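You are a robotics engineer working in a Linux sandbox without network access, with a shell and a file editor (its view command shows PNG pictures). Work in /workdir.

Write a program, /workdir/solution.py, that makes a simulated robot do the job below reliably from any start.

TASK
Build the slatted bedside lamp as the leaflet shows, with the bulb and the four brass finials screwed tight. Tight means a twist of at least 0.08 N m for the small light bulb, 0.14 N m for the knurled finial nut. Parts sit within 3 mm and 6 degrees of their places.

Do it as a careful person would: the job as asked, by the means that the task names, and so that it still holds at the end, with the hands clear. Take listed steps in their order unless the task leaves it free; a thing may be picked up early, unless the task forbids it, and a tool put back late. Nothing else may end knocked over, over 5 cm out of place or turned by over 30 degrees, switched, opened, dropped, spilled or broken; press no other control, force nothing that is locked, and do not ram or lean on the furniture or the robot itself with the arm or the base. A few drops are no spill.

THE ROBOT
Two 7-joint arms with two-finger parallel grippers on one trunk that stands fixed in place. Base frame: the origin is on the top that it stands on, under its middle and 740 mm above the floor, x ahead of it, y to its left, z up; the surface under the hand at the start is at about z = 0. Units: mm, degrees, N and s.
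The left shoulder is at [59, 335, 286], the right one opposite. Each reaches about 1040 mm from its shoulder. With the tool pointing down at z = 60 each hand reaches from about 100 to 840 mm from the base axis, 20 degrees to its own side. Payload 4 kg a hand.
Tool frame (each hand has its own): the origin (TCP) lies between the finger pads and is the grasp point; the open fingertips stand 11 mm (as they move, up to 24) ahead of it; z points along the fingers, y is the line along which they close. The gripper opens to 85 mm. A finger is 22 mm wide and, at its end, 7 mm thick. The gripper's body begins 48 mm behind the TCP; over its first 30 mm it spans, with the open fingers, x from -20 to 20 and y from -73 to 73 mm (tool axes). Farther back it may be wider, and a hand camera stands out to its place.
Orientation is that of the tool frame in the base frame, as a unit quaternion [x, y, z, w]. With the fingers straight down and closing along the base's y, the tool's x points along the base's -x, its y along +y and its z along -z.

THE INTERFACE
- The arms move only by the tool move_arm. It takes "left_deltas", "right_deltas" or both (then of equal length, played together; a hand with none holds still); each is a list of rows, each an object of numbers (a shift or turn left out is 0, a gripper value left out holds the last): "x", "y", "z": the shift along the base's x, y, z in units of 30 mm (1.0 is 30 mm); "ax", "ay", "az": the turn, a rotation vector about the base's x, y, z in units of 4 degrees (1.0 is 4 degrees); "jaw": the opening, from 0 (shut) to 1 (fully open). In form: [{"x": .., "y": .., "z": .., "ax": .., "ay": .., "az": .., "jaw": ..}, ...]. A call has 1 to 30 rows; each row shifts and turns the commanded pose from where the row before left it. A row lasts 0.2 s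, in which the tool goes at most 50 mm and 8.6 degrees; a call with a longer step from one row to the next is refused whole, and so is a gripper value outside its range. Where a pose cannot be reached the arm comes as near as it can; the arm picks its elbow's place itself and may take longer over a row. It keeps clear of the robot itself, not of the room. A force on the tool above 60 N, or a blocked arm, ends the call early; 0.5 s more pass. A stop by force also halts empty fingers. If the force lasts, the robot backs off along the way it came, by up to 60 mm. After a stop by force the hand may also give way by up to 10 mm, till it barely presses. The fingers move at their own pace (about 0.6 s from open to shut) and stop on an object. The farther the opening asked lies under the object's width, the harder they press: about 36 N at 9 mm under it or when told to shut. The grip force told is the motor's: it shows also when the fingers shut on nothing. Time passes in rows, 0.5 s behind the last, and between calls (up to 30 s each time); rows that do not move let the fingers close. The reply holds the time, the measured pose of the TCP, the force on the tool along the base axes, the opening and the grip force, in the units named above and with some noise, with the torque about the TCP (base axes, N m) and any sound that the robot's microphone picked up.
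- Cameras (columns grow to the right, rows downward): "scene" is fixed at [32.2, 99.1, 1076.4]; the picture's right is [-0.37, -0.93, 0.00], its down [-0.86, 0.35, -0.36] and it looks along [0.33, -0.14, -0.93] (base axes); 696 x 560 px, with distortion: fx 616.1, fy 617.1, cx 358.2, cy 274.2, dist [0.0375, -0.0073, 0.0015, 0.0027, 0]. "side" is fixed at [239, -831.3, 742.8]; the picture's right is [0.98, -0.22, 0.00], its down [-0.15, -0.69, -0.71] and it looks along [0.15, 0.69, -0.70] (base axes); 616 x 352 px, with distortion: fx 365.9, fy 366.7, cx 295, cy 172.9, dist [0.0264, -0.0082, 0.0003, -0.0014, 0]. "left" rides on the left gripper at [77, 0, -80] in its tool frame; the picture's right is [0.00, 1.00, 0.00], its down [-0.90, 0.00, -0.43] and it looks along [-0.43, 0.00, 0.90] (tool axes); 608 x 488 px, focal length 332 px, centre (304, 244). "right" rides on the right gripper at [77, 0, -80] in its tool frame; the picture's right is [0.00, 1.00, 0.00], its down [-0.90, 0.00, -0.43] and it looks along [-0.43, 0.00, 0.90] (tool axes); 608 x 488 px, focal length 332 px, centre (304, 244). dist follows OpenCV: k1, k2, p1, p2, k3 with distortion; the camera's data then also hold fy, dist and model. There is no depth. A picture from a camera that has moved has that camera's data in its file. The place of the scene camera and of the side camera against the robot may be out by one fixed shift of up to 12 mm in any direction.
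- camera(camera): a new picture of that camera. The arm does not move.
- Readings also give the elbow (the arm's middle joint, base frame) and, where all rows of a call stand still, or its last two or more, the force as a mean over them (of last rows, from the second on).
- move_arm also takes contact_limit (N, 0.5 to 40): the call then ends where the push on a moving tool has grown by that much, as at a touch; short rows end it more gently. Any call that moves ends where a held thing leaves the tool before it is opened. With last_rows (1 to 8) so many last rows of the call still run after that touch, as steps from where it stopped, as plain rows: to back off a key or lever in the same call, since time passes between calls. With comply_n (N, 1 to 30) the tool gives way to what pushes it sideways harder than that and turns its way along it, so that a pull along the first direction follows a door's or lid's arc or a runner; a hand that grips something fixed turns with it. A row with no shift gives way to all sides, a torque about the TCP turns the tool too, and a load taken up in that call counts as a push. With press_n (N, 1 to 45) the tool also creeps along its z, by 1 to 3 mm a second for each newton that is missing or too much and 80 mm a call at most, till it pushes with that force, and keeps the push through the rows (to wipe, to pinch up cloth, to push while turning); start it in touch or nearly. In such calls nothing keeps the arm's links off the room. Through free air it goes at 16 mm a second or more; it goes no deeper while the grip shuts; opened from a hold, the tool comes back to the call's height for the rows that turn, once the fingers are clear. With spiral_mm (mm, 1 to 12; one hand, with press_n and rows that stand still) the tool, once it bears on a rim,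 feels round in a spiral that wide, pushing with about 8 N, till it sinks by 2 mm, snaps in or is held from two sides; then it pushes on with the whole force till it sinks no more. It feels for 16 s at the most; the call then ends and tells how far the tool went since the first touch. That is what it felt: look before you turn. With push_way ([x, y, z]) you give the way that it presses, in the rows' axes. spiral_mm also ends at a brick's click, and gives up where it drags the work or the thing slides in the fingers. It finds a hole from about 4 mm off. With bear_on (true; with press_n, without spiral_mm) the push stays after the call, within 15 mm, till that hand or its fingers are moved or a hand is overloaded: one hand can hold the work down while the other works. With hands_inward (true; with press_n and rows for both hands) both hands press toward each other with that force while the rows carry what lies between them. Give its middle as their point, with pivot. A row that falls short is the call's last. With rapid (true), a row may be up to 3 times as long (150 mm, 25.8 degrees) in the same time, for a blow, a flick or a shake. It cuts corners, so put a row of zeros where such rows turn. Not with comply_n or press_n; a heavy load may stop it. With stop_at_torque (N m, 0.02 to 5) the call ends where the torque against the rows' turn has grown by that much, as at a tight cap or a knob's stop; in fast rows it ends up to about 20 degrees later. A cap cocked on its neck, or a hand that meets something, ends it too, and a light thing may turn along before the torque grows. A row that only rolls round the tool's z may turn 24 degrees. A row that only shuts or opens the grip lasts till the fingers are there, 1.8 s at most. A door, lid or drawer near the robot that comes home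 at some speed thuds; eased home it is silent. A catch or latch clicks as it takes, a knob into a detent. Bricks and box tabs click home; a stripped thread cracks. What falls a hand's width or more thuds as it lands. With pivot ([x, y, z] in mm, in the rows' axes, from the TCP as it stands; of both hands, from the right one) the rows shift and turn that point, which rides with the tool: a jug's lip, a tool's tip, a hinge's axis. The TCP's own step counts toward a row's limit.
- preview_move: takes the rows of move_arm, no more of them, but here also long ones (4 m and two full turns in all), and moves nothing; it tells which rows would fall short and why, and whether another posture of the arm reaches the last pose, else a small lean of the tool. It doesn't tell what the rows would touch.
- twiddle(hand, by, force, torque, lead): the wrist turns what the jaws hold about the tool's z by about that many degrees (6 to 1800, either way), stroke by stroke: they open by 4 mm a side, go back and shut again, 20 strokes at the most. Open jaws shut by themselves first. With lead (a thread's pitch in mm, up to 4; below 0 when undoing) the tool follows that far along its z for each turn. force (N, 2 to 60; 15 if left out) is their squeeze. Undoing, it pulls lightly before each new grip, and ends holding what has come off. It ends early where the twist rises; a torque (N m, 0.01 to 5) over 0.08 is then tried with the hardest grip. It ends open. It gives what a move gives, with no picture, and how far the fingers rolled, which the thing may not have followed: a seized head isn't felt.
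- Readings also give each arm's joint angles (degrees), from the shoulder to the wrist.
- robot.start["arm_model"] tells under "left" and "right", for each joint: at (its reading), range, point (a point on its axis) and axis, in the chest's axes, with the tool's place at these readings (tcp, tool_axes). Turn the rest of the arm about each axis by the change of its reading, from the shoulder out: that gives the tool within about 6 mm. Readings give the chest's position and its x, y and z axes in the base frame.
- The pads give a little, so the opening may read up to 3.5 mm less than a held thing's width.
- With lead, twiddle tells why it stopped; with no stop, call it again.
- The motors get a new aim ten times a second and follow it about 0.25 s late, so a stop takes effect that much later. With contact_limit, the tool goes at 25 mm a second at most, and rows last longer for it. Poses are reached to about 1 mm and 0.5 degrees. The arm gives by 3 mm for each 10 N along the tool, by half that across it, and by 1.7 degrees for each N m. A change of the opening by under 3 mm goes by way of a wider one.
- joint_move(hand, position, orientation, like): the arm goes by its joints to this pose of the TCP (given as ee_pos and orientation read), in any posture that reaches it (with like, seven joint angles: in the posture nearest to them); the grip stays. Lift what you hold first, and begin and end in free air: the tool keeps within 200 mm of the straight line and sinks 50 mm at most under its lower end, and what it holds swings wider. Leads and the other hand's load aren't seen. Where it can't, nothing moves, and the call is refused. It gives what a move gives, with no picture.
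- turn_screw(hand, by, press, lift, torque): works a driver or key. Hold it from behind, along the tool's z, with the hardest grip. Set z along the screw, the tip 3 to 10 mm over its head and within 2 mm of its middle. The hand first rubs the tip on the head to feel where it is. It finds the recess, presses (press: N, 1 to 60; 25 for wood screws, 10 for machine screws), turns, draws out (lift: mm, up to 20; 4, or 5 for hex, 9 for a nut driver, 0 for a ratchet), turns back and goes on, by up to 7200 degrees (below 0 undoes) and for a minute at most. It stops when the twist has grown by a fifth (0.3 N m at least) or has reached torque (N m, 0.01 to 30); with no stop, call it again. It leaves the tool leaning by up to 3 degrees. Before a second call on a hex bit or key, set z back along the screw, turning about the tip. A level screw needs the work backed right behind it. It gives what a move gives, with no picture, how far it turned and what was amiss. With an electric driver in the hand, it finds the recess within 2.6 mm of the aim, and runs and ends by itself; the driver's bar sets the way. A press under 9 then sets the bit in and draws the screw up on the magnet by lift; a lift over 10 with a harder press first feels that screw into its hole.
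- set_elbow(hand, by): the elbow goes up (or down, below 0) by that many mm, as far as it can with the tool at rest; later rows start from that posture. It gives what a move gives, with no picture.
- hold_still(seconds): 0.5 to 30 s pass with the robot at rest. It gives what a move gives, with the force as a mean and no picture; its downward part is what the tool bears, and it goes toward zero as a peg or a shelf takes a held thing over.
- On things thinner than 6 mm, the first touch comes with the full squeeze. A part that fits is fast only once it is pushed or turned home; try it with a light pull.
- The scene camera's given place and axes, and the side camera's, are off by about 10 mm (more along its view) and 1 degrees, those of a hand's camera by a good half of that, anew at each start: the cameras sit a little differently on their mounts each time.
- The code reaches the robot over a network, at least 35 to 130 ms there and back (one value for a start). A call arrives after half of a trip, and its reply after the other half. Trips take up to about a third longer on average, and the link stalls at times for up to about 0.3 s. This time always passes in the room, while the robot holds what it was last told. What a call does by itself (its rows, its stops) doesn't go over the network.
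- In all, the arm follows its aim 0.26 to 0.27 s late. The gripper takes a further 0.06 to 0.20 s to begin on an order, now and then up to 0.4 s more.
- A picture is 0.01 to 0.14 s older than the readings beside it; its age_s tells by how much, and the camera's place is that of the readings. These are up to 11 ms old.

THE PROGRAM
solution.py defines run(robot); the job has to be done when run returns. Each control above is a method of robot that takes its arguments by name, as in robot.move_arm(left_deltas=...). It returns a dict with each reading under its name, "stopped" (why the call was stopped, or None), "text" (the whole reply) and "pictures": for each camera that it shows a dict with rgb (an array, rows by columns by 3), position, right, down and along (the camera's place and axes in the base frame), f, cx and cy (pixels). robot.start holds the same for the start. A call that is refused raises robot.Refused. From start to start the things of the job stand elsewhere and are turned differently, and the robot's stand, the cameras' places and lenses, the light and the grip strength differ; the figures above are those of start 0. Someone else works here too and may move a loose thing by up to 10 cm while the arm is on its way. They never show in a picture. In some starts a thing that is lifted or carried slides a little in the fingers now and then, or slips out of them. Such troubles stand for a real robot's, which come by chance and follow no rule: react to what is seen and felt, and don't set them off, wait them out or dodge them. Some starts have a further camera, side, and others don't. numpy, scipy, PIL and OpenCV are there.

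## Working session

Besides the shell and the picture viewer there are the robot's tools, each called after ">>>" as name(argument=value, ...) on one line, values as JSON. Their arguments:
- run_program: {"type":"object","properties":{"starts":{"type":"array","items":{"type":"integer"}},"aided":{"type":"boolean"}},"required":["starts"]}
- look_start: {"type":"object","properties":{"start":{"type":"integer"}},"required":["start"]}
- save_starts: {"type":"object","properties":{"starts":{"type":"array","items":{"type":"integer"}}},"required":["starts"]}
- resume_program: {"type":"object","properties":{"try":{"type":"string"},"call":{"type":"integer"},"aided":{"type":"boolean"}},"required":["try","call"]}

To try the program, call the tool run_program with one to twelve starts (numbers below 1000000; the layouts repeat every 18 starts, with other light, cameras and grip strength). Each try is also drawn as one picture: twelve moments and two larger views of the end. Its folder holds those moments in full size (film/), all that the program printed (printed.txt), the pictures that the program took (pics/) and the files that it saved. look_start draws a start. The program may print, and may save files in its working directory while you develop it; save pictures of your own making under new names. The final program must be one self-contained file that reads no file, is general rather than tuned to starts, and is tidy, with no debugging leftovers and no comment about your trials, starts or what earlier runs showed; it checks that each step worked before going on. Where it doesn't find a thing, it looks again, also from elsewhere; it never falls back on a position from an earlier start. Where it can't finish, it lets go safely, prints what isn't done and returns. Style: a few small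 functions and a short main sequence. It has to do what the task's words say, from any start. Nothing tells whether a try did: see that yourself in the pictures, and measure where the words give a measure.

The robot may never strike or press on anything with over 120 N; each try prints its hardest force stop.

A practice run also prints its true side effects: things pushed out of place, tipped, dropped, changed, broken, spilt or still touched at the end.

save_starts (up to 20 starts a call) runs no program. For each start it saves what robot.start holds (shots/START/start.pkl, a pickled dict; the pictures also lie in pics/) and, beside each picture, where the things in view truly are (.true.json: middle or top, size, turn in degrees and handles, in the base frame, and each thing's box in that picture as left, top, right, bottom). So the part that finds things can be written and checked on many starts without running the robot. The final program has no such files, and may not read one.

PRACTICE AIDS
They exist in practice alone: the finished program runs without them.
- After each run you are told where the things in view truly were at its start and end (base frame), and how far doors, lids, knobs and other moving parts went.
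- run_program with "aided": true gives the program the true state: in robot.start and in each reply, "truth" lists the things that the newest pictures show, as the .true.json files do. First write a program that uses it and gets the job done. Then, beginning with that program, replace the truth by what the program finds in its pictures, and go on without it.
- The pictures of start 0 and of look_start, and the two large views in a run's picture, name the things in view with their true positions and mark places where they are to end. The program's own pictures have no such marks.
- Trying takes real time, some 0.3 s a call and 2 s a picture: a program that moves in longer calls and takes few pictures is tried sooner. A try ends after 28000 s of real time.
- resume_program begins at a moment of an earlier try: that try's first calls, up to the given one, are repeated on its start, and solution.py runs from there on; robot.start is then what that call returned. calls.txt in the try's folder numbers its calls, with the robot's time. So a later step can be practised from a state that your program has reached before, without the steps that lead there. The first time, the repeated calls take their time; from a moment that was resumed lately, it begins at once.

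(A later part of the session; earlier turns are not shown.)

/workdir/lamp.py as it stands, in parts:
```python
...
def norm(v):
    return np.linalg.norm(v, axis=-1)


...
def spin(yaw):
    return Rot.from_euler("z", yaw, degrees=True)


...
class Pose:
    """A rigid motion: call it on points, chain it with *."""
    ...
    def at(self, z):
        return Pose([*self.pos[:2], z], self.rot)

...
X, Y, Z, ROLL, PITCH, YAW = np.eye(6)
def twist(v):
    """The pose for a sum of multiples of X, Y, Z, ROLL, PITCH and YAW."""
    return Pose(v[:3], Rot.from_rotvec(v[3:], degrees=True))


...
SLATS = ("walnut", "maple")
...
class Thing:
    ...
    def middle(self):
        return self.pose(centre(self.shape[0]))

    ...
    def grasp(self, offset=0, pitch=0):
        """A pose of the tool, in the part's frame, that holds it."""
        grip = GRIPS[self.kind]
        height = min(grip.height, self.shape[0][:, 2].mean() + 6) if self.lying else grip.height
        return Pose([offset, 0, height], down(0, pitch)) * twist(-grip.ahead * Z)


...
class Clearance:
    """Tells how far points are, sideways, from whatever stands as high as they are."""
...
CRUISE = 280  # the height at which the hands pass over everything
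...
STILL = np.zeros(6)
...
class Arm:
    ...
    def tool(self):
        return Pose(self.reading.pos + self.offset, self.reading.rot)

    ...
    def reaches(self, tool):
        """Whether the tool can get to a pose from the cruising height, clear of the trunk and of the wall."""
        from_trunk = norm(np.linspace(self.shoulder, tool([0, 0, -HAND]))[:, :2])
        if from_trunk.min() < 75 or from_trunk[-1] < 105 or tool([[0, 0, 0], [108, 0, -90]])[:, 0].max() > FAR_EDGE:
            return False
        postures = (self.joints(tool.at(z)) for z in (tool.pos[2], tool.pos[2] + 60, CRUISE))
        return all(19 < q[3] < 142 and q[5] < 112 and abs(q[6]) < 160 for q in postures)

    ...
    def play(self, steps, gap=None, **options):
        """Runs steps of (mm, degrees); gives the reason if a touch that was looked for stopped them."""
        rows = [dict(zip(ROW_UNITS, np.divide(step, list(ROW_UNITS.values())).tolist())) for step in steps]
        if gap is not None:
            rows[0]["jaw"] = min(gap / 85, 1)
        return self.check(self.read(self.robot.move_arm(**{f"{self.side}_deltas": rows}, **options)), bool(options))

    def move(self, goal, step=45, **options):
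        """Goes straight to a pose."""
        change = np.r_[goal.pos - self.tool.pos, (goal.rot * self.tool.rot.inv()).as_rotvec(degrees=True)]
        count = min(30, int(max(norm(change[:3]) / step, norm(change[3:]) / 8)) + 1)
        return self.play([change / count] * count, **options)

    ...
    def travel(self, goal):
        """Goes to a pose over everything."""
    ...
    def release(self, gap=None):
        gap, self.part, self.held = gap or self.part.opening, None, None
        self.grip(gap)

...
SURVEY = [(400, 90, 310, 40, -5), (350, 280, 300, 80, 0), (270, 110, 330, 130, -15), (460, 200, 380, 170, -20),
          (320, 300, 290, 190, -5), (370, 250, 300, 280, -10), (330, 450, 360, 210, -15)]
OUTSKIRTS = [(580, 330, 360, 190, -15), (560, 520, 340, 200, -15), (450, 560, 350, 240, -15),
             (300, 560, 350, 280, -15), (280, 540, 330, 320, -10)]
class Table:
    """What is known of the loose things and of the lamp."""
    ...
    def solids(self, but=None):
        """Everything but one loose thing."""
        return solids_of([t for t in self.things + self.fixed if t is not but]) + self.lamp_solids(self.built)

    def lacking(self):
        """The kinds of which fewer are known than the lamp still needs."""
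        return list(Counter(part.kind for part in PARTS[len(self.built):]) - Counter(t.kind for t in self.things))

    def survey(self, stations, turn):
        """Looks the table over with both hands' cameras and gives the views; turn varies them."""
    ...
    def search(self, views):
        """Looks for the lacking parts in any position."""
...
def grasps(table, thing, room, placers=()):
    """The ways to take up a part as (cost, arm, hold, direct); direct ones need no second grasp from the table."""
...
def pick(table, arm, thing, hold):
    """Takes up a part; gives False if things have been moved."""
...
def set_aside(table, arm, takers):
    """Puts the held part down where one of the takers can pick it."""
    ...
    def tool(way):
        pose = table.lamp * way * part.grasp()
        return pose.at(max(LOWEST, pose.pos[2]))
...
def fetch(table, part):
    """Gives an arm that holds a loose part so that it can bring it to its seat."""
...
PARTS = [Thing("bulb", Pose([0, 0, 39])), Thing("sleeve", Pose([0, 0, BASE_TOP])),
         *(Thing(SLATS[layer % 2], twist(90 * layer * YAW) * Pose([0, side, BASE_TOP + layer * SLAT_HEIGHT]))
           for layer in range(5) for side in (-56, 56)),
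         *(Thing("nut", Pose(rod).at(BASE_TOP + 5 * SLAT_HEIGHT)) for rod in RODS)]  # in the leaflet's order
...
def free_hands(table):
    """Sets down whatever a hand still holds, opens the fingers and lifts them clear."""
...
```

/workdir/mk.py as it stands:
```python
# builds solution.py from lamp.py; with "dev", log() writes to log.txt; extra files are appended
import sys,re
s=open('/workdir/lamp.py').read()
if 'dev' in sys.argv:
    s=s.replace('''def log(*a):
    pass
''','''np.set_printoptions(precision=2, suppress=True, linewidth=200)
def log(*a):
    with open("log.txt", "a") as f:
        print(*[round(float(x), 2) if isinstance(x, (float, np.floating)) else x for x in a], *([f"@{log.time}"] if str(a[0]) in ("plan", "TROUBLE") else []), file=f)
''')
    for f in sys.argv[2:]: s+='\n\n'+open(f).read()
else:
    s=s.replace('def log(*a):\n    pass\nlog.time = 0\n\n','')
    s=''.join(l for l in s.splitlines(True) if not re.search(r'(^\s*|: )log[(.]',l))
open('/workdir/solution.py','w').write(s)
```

```bash
cd /workdir && sed -n 930,1320p lamp.py
```

```text
    log("  seen", seen, (before.inv() * pose).pos[:2], wrap(pose.yaw - before.yaw), score)
    if score < 0.45 and not seen:
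        table.things.remove(thing)
        return False
    if score >= 0.45 and thing.level:
        thing.pose = pose
    unmoved = norm(thing.pose.pos - before.pos) < 6 and abs(wrap(thing.pose.yaw - before.yaw)) < 10
    return unmoved and margin(Clearance(table.solids(thing)), thing, thing.pose * hold) >= 2


def approach(table, arm, thing, hold):
    """Brings the open fingers just over a part; if things have been moved, backs off, looks round and gives False."""
    table.other(arm).park()
    arm.grip(thing.opening)
    arm.travel(hover(thing.pose * hold))
    if still_there(table, arm, thing, hold):
        touched = arm.move(thing.pose * hold * twist(-GRIPS[thing.kind].back * Z), 5, contact_limit=8)
        if not touched and still_there(table, arm, thing, hold):
            return True
    arm.move(arm.tool.at(CRUISE))
    table.note(arm.look())
    return False


def pose_in_hand(arm, thing):
    """Measures the pose of a part that the fingers have just closed on."""
    yaw = arm.tool.yaw + wrap(180 * round((thing.pose.yaw - arm.tool.yaw) / 180), thing.symmetry)
    centred = Pose(arm.tool(arm.tool.inv()(thing.pose.pos) * [1, 0, 1]), spin(yaw)).at(0)
    pose, score = arm.measure(arm.look(), thing, centred, (X, Y, YAW) if thing.kind in SLATS else (X, Y))
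    log("  held", arm.gap, (centred.inv() * pose).pos[:2], wrap(pose.yaw - centred.yaw), score)
    if score < 0.3:
        arm.release()
        raise Trouble(f"the {thing.kind} is not where it should be in the fingers")
    return pose


def pick(table, arm, thing, hold):
    """Takes up a part; gives False if things have been moved."""
    table.failed_grasps.append((arm, thing.pose * hold))
    if not approach(table, arm, thing, hold):
        return False
    table.things.remove(thing)
    if arm.ease(thing.pose * hold, 8):
        raise Trouble(f"the fingers did not get round the {thing.kind}")
    log("  at", ((thing.pose * hold).inv() * arm.tool).pos)
    arm.clamp(thing)
    pose = pose_in_hand(arm, thing) if thing.level else thing.pose
    arm.held = arm.tool.inv() * pose
    table.failed_grasps.pop()
    if thing.level:
        arm.move(hover(arm.tool), 20)
    elif arm.move(arm.tool.at(arm.tool.pos[2] + 70), 5, contact_limit=4):
        arm.lower(thing.pose.pos[2])
        arm.release()
        raise Trouble(f"the {thing.kind} is caught")
    return True


def carry(table, arm, goal):
    """Takes the held part to a pose, round the lamp rather than over it."""
    start, end = ((pose.pos - table.lamp.pos)[:2] for pose in (arm.tool, goal))
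    if norm(np.linspace(start, end)).min() < 110 < norm(start):
        between = bearing(start) + wrap(bearing(end) - bearing(start)) / 2
        turns = (goal.rot, arm.tool.rot)
        ways = (Pose(table.lamp.pos + spin(between).apply([r, 0, CRUISE]), rot) for r in (220, 170) for rot in turns)
        way = next((way for way in ways if table.passable(arm, way)), None)
        if way:
            arm.travel(way)
    arm.travel(goal)


def free_spot(table, arm, takers):
    """A roomy spot on which the arm can put its part down and from which it can go on to its seat."""
    part, room, hand = arm.part, Clearance(table.solids()), arm.held.inv()
    x, y, _ = np.abs(part.shape[0]).max(0)
    points = np.vstack([hand(hand_points(part.opening))[::7], filled(-x, x, -y, y, 0, 0)])
    shunned = [table.lamp.pos] + [thing.middle for thing in table.things if not thing.level]
    places = [p for p in itertools.product(range(150, 560, 30), range(-450, 331, 30), [0])
              if room(np.array([p])) > 35 and norm(np.subtract(shunned, p)).min() > 170]

    def serves(spot):
        if part.kind in TILTS and part.posture is LYING[part.kind]:
            rolled = (Thing(part.kind, spot * twist(yaw * YAW) * part.posture) for yaw in (-10, 10))
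            return all(any(grasps(table, thing, room)) for thing in rolled)
        return any(taker.reaches(spot * part.grasp()) and norm(spot.pos - taker.shoulder) > 410 for taker in takers)

    spots = [Pose(place, spin(yaw)) for place in places for yaw in range(0, 360, 45)]
    for spot in sorted(spots, key=lambda spot: norm(spot.pos - arm.tool.pos) / 20 - 2 * min(room(spot(points)), 35)):
        if arm.reaches(spot * hand) and serves(spot):
            log("  aside", spot.pos, spot.yaw, room(spot(points)))
            return spot
    raise Trouble("there is no free spot on the table")


def set_aside(table, arm, takers):
    """Puts the held part down where one of the takers can pick it."""
    part, spot = arm.part, free_spot(table, arm, takers)
    table.other(arm).park()
    carry(table, arm, spot.at(50) * arm.held.inv())
    arm.follow_slide(arm.look())
    arm.move(spot.at(25) * arm.held.inv(), 5, contact_limit=3)
    arm.lower(-6)
    doubtful = part.doubtful or part.lying or not part.level
    table.things.append(Thing(part.kind, (arm.tool * arm.held).flat, part.posture, doubtful))
    arm.release()
    arm.move(hover(arm.tool), 20)


def hand_over(table, giver):
    """Rights a slat that lay on its side: the other hand takes it by its narrow sides and puts it down."""
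    taker, slat = table.other(giver), Thing(giver.part.kind, UPRIGHT)
    meeting = Pose([max(400, table.lamp.pos[0] + 60), 120, 340]) * twist(-45 * giver.sign * ROLL) * twist(180 * YAW)
    carry(table, giver, meeting * giver.held.inv())
    giver.follow_slide(giver.look())
    upright = twist(8 * Z - 90 * giver.sign * ROLL) * twist(-10.75 * Z)
    hold = slat.grasp(-55)
    taker.grip(slat.opening)
    taker.travel(giver.tool * giver.held * upright * hold * twist(-120 * Z))
    taker.move(giver.tool * giver.held * upright * hold * twist(-40 * Z))
    if taker.ease(giver.tool * giver.held * upright * hold, 8):
        raise Trouble("the other hand did not get round the slat")
    taker.clamp(slat)
    taker.held = taker.tool.inv() * giver.tool * giver.held * upright
    log("  taken", taker.gap, (hold * taker.held).pos)
    giver.release()
    giver.move(giver.tool * twist(-120 * Z))
    set_aside(table, taker, table.arms)


def make_room(table):
    """Moves away the parts that the growing lamp would put out of the hand's reach."""
    later = Clearance(solids_of(table.fixed) + table.lamp_solids(PARTS))
    for thing in [t for t in table.things if t.kind in GRIPS and norm(t.pose.pos - table.lamp.pos) < 200]:
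        if not any(grasps(table, thing, later)) and any(grasps(table, thing, Clearance(table.solids(thing)))):
            log("make room")
            _, arm, hold, _ = best_grasp(table, [thing])
            if pick(table, arm, thing, hold):
                set_aside(table, arm, table.arms)


def ways_to_place(table, arm, part):
    """The poses of a part's seat, in the lamp's frame, at which an arm can work; the easiest first."""
    def tool(way):
        pose = table.lamp * way * part.grasp()
        return pose.at(max(LOWEST, pose.pos[2]))
    ways = [part.pose * twist(yaw * YAW) for yaw in range(0, 360, max(part.symmetry, 90))]
    ways = [way for way in ways if arm.reaches(tool(way)) and arm.reaches(table.lamp_view(tool(way).yaw))]
    return sorted(ways, key=lambda way: abs(arm.joints(tool(way))[6]))


def neighbours(table, things):
    """The other parts that may keep the hand from some things, the nearest first."""
    room = Clearance(solids_of(things))
    gaps = {t: room(np.linspace(*t.pose(t.shape[0][[0, -1]])) * [1, 1, 0]) for t in table.things if t.kind in GRIPS}
    return sorted((t for t in gaps if gaps[t] < 70 and t not in things), key=gaps.get)


def fetch(table, part):
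    """Gives an arm that holds a loose part so that it can bring it to its seat."""
    placers = [arm for arm in table.arms if ways_to_place(table, arm, part)]
    for _ in range(10):
        table.confirm()
        things = [thing for thing in table.things if thing.kind == part.kind]
        things.sort(key=lambda thing: (thing.level, thing.quality > 0, norm(thing.pose.pos - table.lamp.pos)))
        thing, arm, hold, direct = best_grasp(table, things + neighbours(table, things), placers)
        if not pick(table, arm, thing, hold):
            continue
        if direct and thing.lying:
            hand_over(table, arm)
        elif direct and thing in things:
            return arm
        else:
            set_aside(table, arm, placers if thing in things else table.arms)
    raise Trouble(f"could not take up a {part.kind}")


# ---------------------------------------------------------------- assembling

LOWEST = 123     # with the TCP any lower over a slat's seat, the hand would meet the sleeve
SHOULDER = 136   # below their threads the rods are thicker
PARTS = [Thing("bulb", Pose([0, 0, 39])), Thing("sleeve", Pose([0, 0, BASE_TOP])),
         *(Thing(SLATS[layer % 2], twist(90 * layer * YAW) * Pose([0, side, BASE_TOP + layer * SLAT_HEIGHT]))
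           for layer in range(5) for side in (-56, 56)),
         *(Thing("nut", Pose(rod).at(BASE_TOP + 5 * SLAT_HEIGHT)) for rod in RODS)]  # in the leaflet's order
WAYS_IN = {"bulb": (56, 47), "sleeve": (36, 30), "nut": (ROD_TOP, 146)}  # the foot's height at the rim and once in
THREADS = {"bulb": (2.8, 0.08, 1.5), "nut": (1, 0.14, 4)}  # the lead, the twist that is tight, a cautious turn


def aim(table, arm, part):
    """Looks at the lamp from beside a part's seat, where nothing can fall on it; gives the seat's pose and the view."""
    for _ in range(3):
        ways = ways_to_place(table, arm, part)
        if not ways:
            raise Trouble("the lamp is out of this arm's reach")
        seat = table.lamp * ways[0]
        side = np.sign(-round(ways[0].inv().pos[1]) or seat.inv()(arm.tool.pos)[1])
        beside = (table.lamp_view(seat.yaw, side * y) for y in (130, 100))
        carry(table, arm, next((tool for tool in beside if table.passable(arm, tool)), table.lamp_view(seat.yaw)))
        view = arm.look()
        if table.measure_lamp(view):
            break
    return table.lamp * ways[0], view


def line_up(table, arm, part, mouth):
    """Brings the held part just above its way in; gives the pose of its seat."""
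    arm.rise()
    goal, view = aim(table, arm, part)
    if arm.follow_slide(view) < 0.57 and part.kind in SLATS:
        raise Trouble("the slat has shifted in the fingers")
    arm.move(arm.tool.at(arm.tool.pos[2] + ROD_TOP + 25 - arm.foot()))
    arm.move(goal.at(ROD_TOP + 20) * arm.held.inv(), 20)
    arm.ease(goal.at(mouth + 3) * arm.held.inv(), 4)
    log("  lined", (goal.inv() * arm.tool * arm.held).pos[:2], (goal.inv() * arm.tool * arm.held).rot.as_rotvec(degrees=True), arm.foot())
    return goal


def wiggle(arm, attempt):
    """Sweeps the held slat to and fro under a light push, so that the rods find its holes."""
    t = np.linspace(0, 2 * np.pi, 11)[:, None]
    sweep, rock = np.r_[spin(70 * attempt).apply([3.5, 0, 0]), 0, 0, 0], 1.2 * (-1) ** attempt * YAW
    arm.play(np.diff(np.sin(t) * sweep + np.sin(2 * t) * rock, axis=0), press_n=3)


def thread_slat(table, arm, part):
    """Threads a slat onto two rods and tells whether it went down; the upper layers press the lower ones home."""
    goal, seat = line_up(table, arm, part, ROD_TOP), part.pose.pos[2]
    floor = max(seat, LOWEST - arm.tool.pos[2] + arm.foot())
    for attempt in range(10):
        threaded = arm.foot() < SHOULDER - 4 or arm.lower(SHOULDER - 6) < SHOULDER - 4
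        if threaded and arm.lower(floor - (4 if floor == seat else 0), 4, 8 + attempt) < floor + 1.5 + attempt / 3:
            return True
        if arm.foot() > ROD_TOP - 2:
            arm.move(goal.at(arm.foot()) * arm.held.inv())
        wiggle(arm, attempt)
    return False


def insert(table, arm, part):
    """Brings a round part down to where it rests in or on its counterpart; tells whether it got there."""
    mouth, depth = WAYS_IN[part.kind]
    goal = line_up(table, arm, part, mouth)
    if arm.lower(depth - 4) > depth + 2:
        arm.play([STILL] * 3, press_n=7)
        log("  push", arm.foot())
    if arm.foot() > depth + 2:
        arm.play([STILL] * 3, press_n=5, spiral_mm=3)
        log("  spiral", arm.foot())
    log("  in", (goal.inv() * arm.tool * arm.held).pos[:2], round(goal.yaw))
    return abs(arm.foot() - depth) < 3 and norm(((arm.tool * arm.held).pos - goal.pos)[:2]) < 10


def take_hold(arm, part, pose):
    """Grips a part that stands on its thread squarely."""
    if arm.ease(pose * part.grasp(), 8):
        raise Trouble(f"the fingers did not get round the {part.kind}")
    arm.clamp(part)
    arm.held = arm.tool.inv() * pose


def tighten(arm, tight, step):
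    """Turns a part on with the hardest grip; tells whether the wrist feels more than the twist that is tight."""
    arm.grip(0)
    felt = before = 0
    for _ in range(12):
        arm.play([-step * YAW], press_n=5)
        felt, before = max(felt, (before + arm.torque) / 2), arm.torque
        log("    turn", arm.torque)
        if felt > 1.4 * tight:
            break
    return felt > tight


def screw(arm, part):
    """Turns an inserted part till it has gone down its thread and is tight."""
    (lead, tight, step), rolled, pose = THREADS[part.kind], 0, arm.tool * arm.held
    if arm.tool.tilt > 2:
        log("  square", arm.tool.tilt)
        arm.release()
        take_hold(arm, part, Pose(pose.pos, spin(pose.yaw)))
    arm.play([STILL] * 3, press_n=5)
    log("  pressed", arm.foot())
    travel, arm.part = min(arm.foot(), WAYS_IN[part.kind][1]) - part.pose.pos[2], None
    for _ in range(6):
        reply = arm.robot.twiddle(hand=arm.side, by=1800, force=15, lead=lead, torque=tight + 0.045)
        stop, rolled = arm.read(reply), rolled + reply["fingers rolled"]
        log("  twiddle", reply.get("fingers rolled"), round(arm.foot(), 1), arm.gap)
        if arm.gap < part.width - 4.5:
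            break
        if stop and rolled / 360 * lead > travel - 2 and tighten(arm, tight, step):
            return
    raise Trouble(f"the {part.kind} does not screw home")


def finish(table, arm, part):
    """Tightens a part that has been put in, lets it go and checks that it is in its place."""
    if part.kind in THREADS:
        screw(arm, part)
    arm.release(part.width + (12 if part.kind in THREADS else 9))
    arm.move(arm.tool.at(CRUISE))
    arm.move(table.lamp_view(arm.tool.yaw))
    view = arm.look()
    table.measure_lamp(view)
    if not table.seated([view], part):
        raise Trouble(f"the {part.kind} is not to be seen in its place")


def mount(table, part):
    """Fetches a loose part and fixes it in its seat; one that sticks on its way in is let go there."""
    arm = fetch(table, part)
    put_in = thread_slat if part.kind in SLATS else insert
    for _ in range(3):
        if put_in(table, arm, part):
            return finish(table, arm, part)
        arm.move(arm.tool * twist(-4 * Z), 2)
        if arm.rise():
            arm.release()
            break
    raise Trouble(f"the {part.kind} does not go into its place")


def take_over(table, part):
    """Tells whether a part has stayed in its place after some trouble, and tightens it if so."""
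    pose = table.seated(table.look_round(table.lamp(part.middle)), part)
    if pose and part.kind in THREADS:
        arm = max(table.arms, key=lambda arm: len(ways_to_place(table, arm, part)))
        table.other(arm).park()
        goal = aim(table, arm, part)[0].at(pose.pos[2])
        arm.grip(part.opening)
        arm.move((goal * part.grasp()).at(CRUISE))
        arm.move(goal * part.grasp() * twist(-60 * Z))
        take_hold(arm, part, goal)
        finish(table, arm, part)
    return pose is not None


def free_hands(table):
    """Sets down whatever a hand still holds, opens the fingers and lifts them clear."""
    for arm in sorted(table.arms, key=lambda arm: arm.part is not None):
        if arm.part:
            arm.rise()
            set_aside(table, arm, table.arms)
        else:
            arm.grip(arm.gap + 10)
            arm.move(arm.tool * twist(-60 * Z))


def attempt(table, part, number):
    """One go at the next part; it starts with a fresh look at the table unless all has gone well."""
    if number:
        free_hands(table)
    if number or not table.lamp:
        views = table.survey(SURVEY + OUTSKIRTS * (number > 1), 20 * (number % 3) - 10 * (number > 0))
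        if number and part.kind in table.lacking() and take_over(table, part):
            return
        table.search(views)
    make_room(table)
    mount(table, part)


def withdraw(table, _):
    """Leaves the hands empty and clear of everything."""
    free_hands(table)
    for arm in table.arms:
        arm.park()


def persist(step, *arguments):
    """Tries a step till it works, telling it the number of the try; gives the last trouble if it never does."""
    for number in range(7):
        try:
            return step(*arguments, number)
        except Trouble as trouble:
            log("TROUBLE", trouble)
            reason = str(trouble)
    return reason


def run(robot):
    table = Table(robot)
    for part in PARTS:
        reason = persist(attempt, table, part)
        if reason:
            print(f"Stopped, as {reason}. Not mounted:", ", ".join(p.kind for p in PARTS[len(table.built):]))
            break
        table.built.append(part)
    if persist(withdraw, table):
        print("The hands could not be taken clear.")
```

```bash
cd /workdir && cat > probe_corner.py <<'EOF'
def run(robot):
    table = Table(robot)
    table.survey(SURVEY, 0)
    for part, places in ((PARTS[-1], [(660, 560, 25), (620, 520, 25), (580, 500, 25)]), (PARTS[0], [(600, -650, 20), (560, -620, 20), (520, -580, 20)])):
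        things = sorted((t for t in table.things if t.kind == part.kind), key=lambda t: norm(t.pose.pos - places[0]))
        arm = table.arms[places[0][1] < 0]
        room = Clearance(table.solids(things[0]))
        gs = [g for g in grasps(table, things[0], room, [arm]) if g[1] is arm]
        if not gs:
            log("no grasp", part.kind); continue
        _, _, hold, _ = min(gs, key=lambda g: g[0])
        for _ in range(3):
            if pick(table, arm, things[0], hold): break
        if not arm.part:
            log("not picked"); continue
        goals = [Pose(p, spin(y)) * twist(t * PITCH) * part.grasp() for p in places for t in (35, -35, 20) for y in (180, 0, 90, 270)]
        goal = next(g for g in goals if arm.reaches(g))
        log("DROP", part.kind, goal.pos)
        arm.travel(goal)
        arm.release(); arm.play([STILL] * 5); arm.move(arm.tool.at(CRUISE))
    for number in (2, 3, 4):
        views = table.survey(SURVEY + OUTSKIRTS * (number > 1), 20 * (number % 3) - 10 * (number > 0))
        table.search(views)
        log("RESULT", number, table.lacking(), [(t.kind, t.middle.round().tolist()) for t in table.things if t.kind not in SLATS])
    for kind, part in (("bulb", PARTS[0]), ("nut", PARTS[-1])):
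        table.things = [t for t in table.things if t.kind != kind or norm(t.middle) > 700]
        try:
            arm = fetch(table, part); log("FETCHED", kind); set_aside(table, arm, table.arms)
        except Trouble as trouble:
            log("TROUBLE", trouble); free_hands(table)
EOF
python mk.py dev probe_corner.py && python -c "import solution"
```

```text
(no output)
```

>>> run_program(starts=[406,415], aided=true)

```text
start 406: the program ran to its end; ended at 977 s after 529 calls; force stops 0; side effects: lamp finial on the floor; picture: runs/046_start406/film.png
truly, at the start (base frame, mm): lamp base middle [394.0, -101.0, 75.0], turned 179.0 degrees; frosted sleeve middle [364.0, -259.0, 52.0], turned 177.0 degrees; walnut slat middle [219.0, 275.0, 11.0], turned 45.0 degrees; walnut slat middle [369.0, 260.0, 11.0], turned 89.0 degrees; maple slat middle [272.0, -549.0, 11.0], turned 116.0 degrees; maple slat middle [252.0, -351.0, 11.0], turned -159.0 degrees; walnut slat middle [225.0, 84.0, 11.0], turned 2.0 degrees; walnut slat middle [452.0, 163.0, 11.0], turned -60.0 degrees; maple slat middle [602.0, -207.0, 11.0], turned 171.0 degrees; maple slat middle [559.0, -352.0, 11.0], turned 48.0 degrees; walnut slat middle [329.0, 34.0, 11.0], turned -4.0 degrees; walnut slat middle [205.0, -138.0, 11.0], turned 60.0 degrees; small light bulb middle [526.0, -37.0, 39.0], turned -160.0 degrees; knurled finial nut middle [423.0, 274.0, 11.0], turned 67.0 degrees; knurled finial nut middle [436.0, 56.0, 11.0], turned 132.0 degrees; knurled finial nut middle [516.0, -103.0, 11.0], turned 118.0 degrees
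truly, at the end (base frame, mm): lamp base middle [394.0, -101.0, 75.0], turned 179.0 degrees; frosted sleeve middle [364.0, -259.0, 52.0], turned 177.0 degrees; walnut slat middle [219.0, 275.0, 11.0], turned 45.0 degrees; walnut slat middle [369.0, 260.0, 11.0], turned 89.0 degrees; maple slat middle [272.0, -549.0, 11.0], turned 116.0 degrees; maple slat middle [252.0, -351.0, 11.0], turned -159.0 degrees; walnut slat middle [225.0, 84.0, 11.0], turned 2.0 degrees; walnut slat middle [452.0, 163.0, 11.0], turned -60.0 degrees; maple slat middle [602.0, -207.0, 11.0], turned 171.0 degrees; maple slat middle [559.0, -352.0, 11.0], turned 48.0 degrees; walnut slat middle [329.0, 34.0, 11.0], turned -4.0 degrees; walnut slat middle [205.0, -138.0, 11.0], turned 60.0 degrees; small light bulb middle [451.0, -449.0, 39.0], turned 145.0 degrees; knurled finial nut middle [596.0, 649.0, -729.0], turned -12.0 degrees; knurled finial nut middle [436.0, 56.0, 11.0], turned 132.0 degrees; knurled finial nut middle [516.0, -103.0, 11.0], turned 118.0 degrees

start 415: the program ran to its end; ended at 778 s after 398 calls; force stops 0; side effects: lamp bulb on the floor; picture: runs/046_start415/film.png
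truly, at the start (base frame, mm): lamp base middle [350.0, 71.0, 75.0], turned -14.0 degrees; frosted sleeve middle [421.0, -327.0, 52.0], turned -82.0 degrees; walnut slat middle [434.0, 472.0, 11.0], turned -87.0 degrees; walnut slat middle [204.0, 384.0, 11.0], turned 176.0 degrees; maple slat middle [246.0, -182.0, 11.0], turned 174.0 degrees; maple slat middle [455.0, -221.0, 11.0], turned 12.0 degrees; walnut slat middle [245.0, 314.0, 11.0], turned 178.0 degrees; walnut slat middle [516.0, 482.0, 11.0], turned 99.0 degrees; maple slat middle [217.0, 33.0, 11.0], turned 84.0 degrees; maple slat middle [321.0, -117.0, 11.0], turned 172.0 degrees; walnut slat middle [260.0, 245.0, 11.0], turned 2.0 degrees; walnut slat middle [492.0, 78.0, 11.0], turned 90.0 degrees; small light bulb middle [305.0, -330.0, 39.0], turned 136.0 degrees; knurled finial nut middle [511.0, 224.0, 11.0], turned 31.0 degrees; knurled finial nut middle [438.0, 324.0, 11.0], turned -107.0 degrees; knurled finial nut middle [172.0, 24.0, 11.0], turned 8.0 degrees
truly, at the end (base frame, mm): lamp base middle [350.0, 71.0, 75.0], turned -14.0 degrees; frosted sleeve middle [421.0, -327.0, 52.0], turned -82.0 degrees; walnut slat middle [434.0, 472.0, 11.0], turned -87.0 degrees; walnut slat middle [204.0, 384.0, 11.0], turned 176.0 degrees; maple slat middle [246.0, -182.0, 11.0], turned 174.0 degrees; maple slat middle [455.0, -221.0, 11.0], turned 12.0 degrees; walnut slat middle [245.0, 314.0, 11.0], turned 178.0 degrees; walnut slat middle [516.0, 482.0, 11.0], turned 99.0 degrees; maple slat middle [217.0, 33.0, 11.0], turned 84.0 degrees; maple slat middle [321.0, -117.0, 11.0], turned 172.0 degrees; walnut slat middle [260.0, 245.0, 11.0], turned 2.0 degrees; walnut slat middle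 [492.0, 78.0, 11.0], turned 90.0 degrees; small light bulb middle [571.0, -854.0, -723.0], turned 173.0 degrees; knurled finial nut middle [511.0, 224.0, 11.0], turned 31.0 degrees; knurled finial nut middle [483.0, 327.0, 11.0], turned 20.0 degrees; knurled finial nut middle [172.0, 24.0, 11.0], turned 8.0 degrees
```

```bash
cd /workdir && for d in runs/046*; do echo == $d; cut -c1-260 $d/log.txt | grep -v "seen\|  at \|held\|lower\|slide" | head -70; done
```

```text
== runs/046_start406
mount [-7.03  1.75 -0.05  0.32  0.29 -0.33] 148 0.18
mount [ 2.02 -0.8  -3.23 -0.42  0.44  0.45] 76 0.12
grain 2.94 1.91
survey [ 394.08 -101.83    0.  ] -180.72 18 []
DROP nut [644.23 560.    47.53]
DROP bulb [ 569.89 -650.     63.01]
survey [ 394.08 -101.83    0.  ] -180.72 15 ['bulb', 'nut']
  search bulb [783. 604.  49.]0.00 [ 573. -650.   20.]0.76 [445.  17.  40.]0.17 [457. 226.  25.]0.11 [ 314. -807.   23.]0.00 [449.  12.  62.]0.35 [427. 250.   0.]0.00 [454. 233.  37.]0.20
  inspect bulb [ 573. -650.   20.] 4 False [ 573. -649.   20.] 73 0.71
  search nut [ 331. -160.   75.]0.00 [372. -97.  37.]0.42 [445. -58.  11.]0.00 [ 439. -166.   11.]0.00 [ 463. -348.   11.]0.00 [393. -79.  33.]0.00 [ 339. -167.   12.]0.00 [ 392. -126.   27.]0.00
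  inspect nut [372. -97.  37.] 6 False [373. -98.  36.] 46 0.26
RESULT 2 ['nut'] [('nut', [517.0, -103.0, 11.0]), ('nut', [160.0, 180.0, 11.0]), ('nut', [436.0, 55.0, 11.0]), ('block', [471.0, -340.0, 12.0]), ('sleeve', [364.0, -259.0, 52.0]), ('bulb', [573.0, -649.0, 20.0])]
survey [ 394.08 -101.83    0.  ] -180.72 15 ['bulb', 'nut']
  search bulb [ 573. -649.   20.]0.75 [440. 276.  27.]0.15 [415. 258.  29.]0.13 [ 329. -798.   24.]0.00 [ 46. 496.  65.]0.00 [455.   5.  23.]0.19 [ 28. 506.  34.]0.00
  inspect bulb [ 573. -649.   20.] 4 False [ 573. -649.   20.] 73 0.75
  search nut [ 392. -103.   36.]0.00 [ 441. -165.   11.]0.00 [440. -56.  11.]0.00 [ 328. -167.   11.]0.00 [343. -47.  71.]0.00 [ 464. -349.   11.]0.00
RESULT 3 ['nut'] [('nut', [161.0, 180.0, 11.0]), ('nut', [436.0, 56.0, 11.0]), ('nut', [515.0, -104.0, 11.0]), ('sleeve', [364.0, -259.0, 52.0]), ('block', [470.0, -342.0, 12.0]), ('bulb', [573.0, -649.0, 20.0])]
survey [ 394.08 -101.83    0.  ] -180.72 15 ['bulb', 'nut']
  search bulb [764. 601.  49.]0.00 [ 573. -649.   20.]0.72 [688. 667. 203.]0.12 [ 326. -796.   22.]0.00 [456.   6.  22.]0.17 [  8. 498.  26.]0.46 [316. 492.  51.]0.00 [656. 605. 279.]0.20
  inspect bulb [ 573. -649.   20.] 4 False [ 573. -649.   20.] 73 0.73
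  search nut [ 328. -167.   11.]0.00 [373. -93.  33.]0.41 [ 440. -166.   11.]0.00 [442. -56.  11.]0.00 [332. -60.  11.]0.00 [ 416. -110.   33.]0.00 [ 463. -349.   11.]0.00 [366. -91.  69.]0.30
  inspect nut [373. -93.  33.] 6 False [374. -92.  33.] 33 0.27
RESULT 4 ['nut'] [('nut', [160.0, 180.0, 11.0]), ('nut', [437.0, 56.0, 11.0]), ('nut', [515.0, -104.0, 11.0]), ('block', [470.0, -340.0, 12.0]), ('sleeve', [364.0, -259.0, 52.0]), ('bulb', [573.0, -649.0, 20.0])]
plan bulbT [ 573. -649.] right 7 False 110 [-16.   0.  59.] 35 180.22 @817.0
  aside [ 450. -450.    0.] 45.0 48.05
  inspect bulb [ 451. -452.   49.] 6 False [ 450. -450.   49.] 0 0.78
plan bulb [ 450. -450.] right -191 True 8 [ 0.  0. 52.] 0 111.67 @929.0
FETCHED bulb
  aside [ 450. -450.    0.] 45.0 48.05
TROUBLE no suitable part is in sight and in reach @972.9
== runs/046_start415
mount [-1.24  3.93 -7.6  -0.06  0.61 -0.44] 134 0.11
mount [-4.96 -1.68 -5.84 -0.35  0.32  0.75] 88 0.13
grain 2.82 1.79
survey [349.77  72.16   0.  ] -194.47 17 []
DROP nut [644.23 560.    47.53]
DROP bulb [ 569.89 -650.     63.01]
survey [349.77  72.16   0.  ] -194.47 16 ['bulb']
  inspect nut [657. 558.  11.] 3 False [657. 558.  11.] 0 0.95
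  search bulb [ 311. -754.   20.]0.13 [ 412. -745.   31.]0.12 [463. 218.   2.]0.00 [ 343. -583.   38.]0.00
RESULT 2 ['bulb'] [('nut', [172.0, 24.0, 11.0]), ('nut', [510.0, 225.0, 11.0]), ('nut', [314.0, 456.0, 11.0]), ('block', [470.0, -141.0, 12.0]), ('sleeve', [421.0, -328.0, 52.0]), ('nut', [657.0, 558.0, 11.0])]
survey [349.77  72.16   0.  ] -194.47 16 ['bulb']
  inspect nut [657. 558.  11.] 3 False [657. 558.  11.] 0 0.96
  search bulb [ 318. -769.   24.]0.16 [ 401. -755.   39.]0.09 [ 312. -608.   26.]0.12 [ 394. -726.   24.]0.00 [ 375. -748.   38.]0.14 [ 563. -753.   49.]0.20 [ 500. -721.   23.]0.00 [418. 344.  49.]0.13
RESULT 3 ['bulb'] [('block', [470.0, -140.0, 12.0]), ('nut', [510.0, 225.0, 11.0]), ('nut', [314.0, 457.0, 11.0]), ('nut', [175.0, 23.0, 11.0]), ('sleeve', [421.0, -328.0, 52.0]), ('nut', [657.0, 558.0, 11.0])]
survey [349.77  72.16   0.  ] -194.47 16 ['bulb']
  inspect nut [657. 558.  11.] 3 False [657. 558.  11.] 0 0.96
  search bulb [ 306. -757.   37.]0.16 [ 390. -774.   19.]0.18 [ 380. -735.  114.]0.15 [ 378. -769.   37.]0.18 [ 273. -764.   47.]0.10 [ 325. -580.   64.]0.00 [ 235. -805.   49.]0.00 [ 398. -801.   24.]0.08
RESULT 4 ['bulb'] [('block', [471.0, -139.0, 12.0]), ('nut', [314.0, 457.0, 11.0]), ('nut', [510.0, 225.0, 11.0]), ('nut', [175.0, 23.0, 11.0]), ('sleeve', [421.0, -328.0, 52.0]), ('nut', [657.0, 558.0, 11.0])]
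TROUBLE no suitable part is in sight and in reach @708.0
plan nut [657. 558.] left -78 True 38 [ 0.  0. 28.] 0 8.22 @725.1
FETCHED nut
  aside [480. 330.   0.] 45.0 50.05
```

```bash
cd /workdir && cp lamp.py lamp_v7.py && python mk.py dev && python -c "import solution" && tail -5 solution.py
```

```text
            print(f"Stopped, as {reason}. Not mounted:", ", ".join(p.kind for p in PARTS[len(table.built):]))
            break
        table.built.append(part)
    if persist(withdraw, table):
        print("The hands could not be taken clear.")
```

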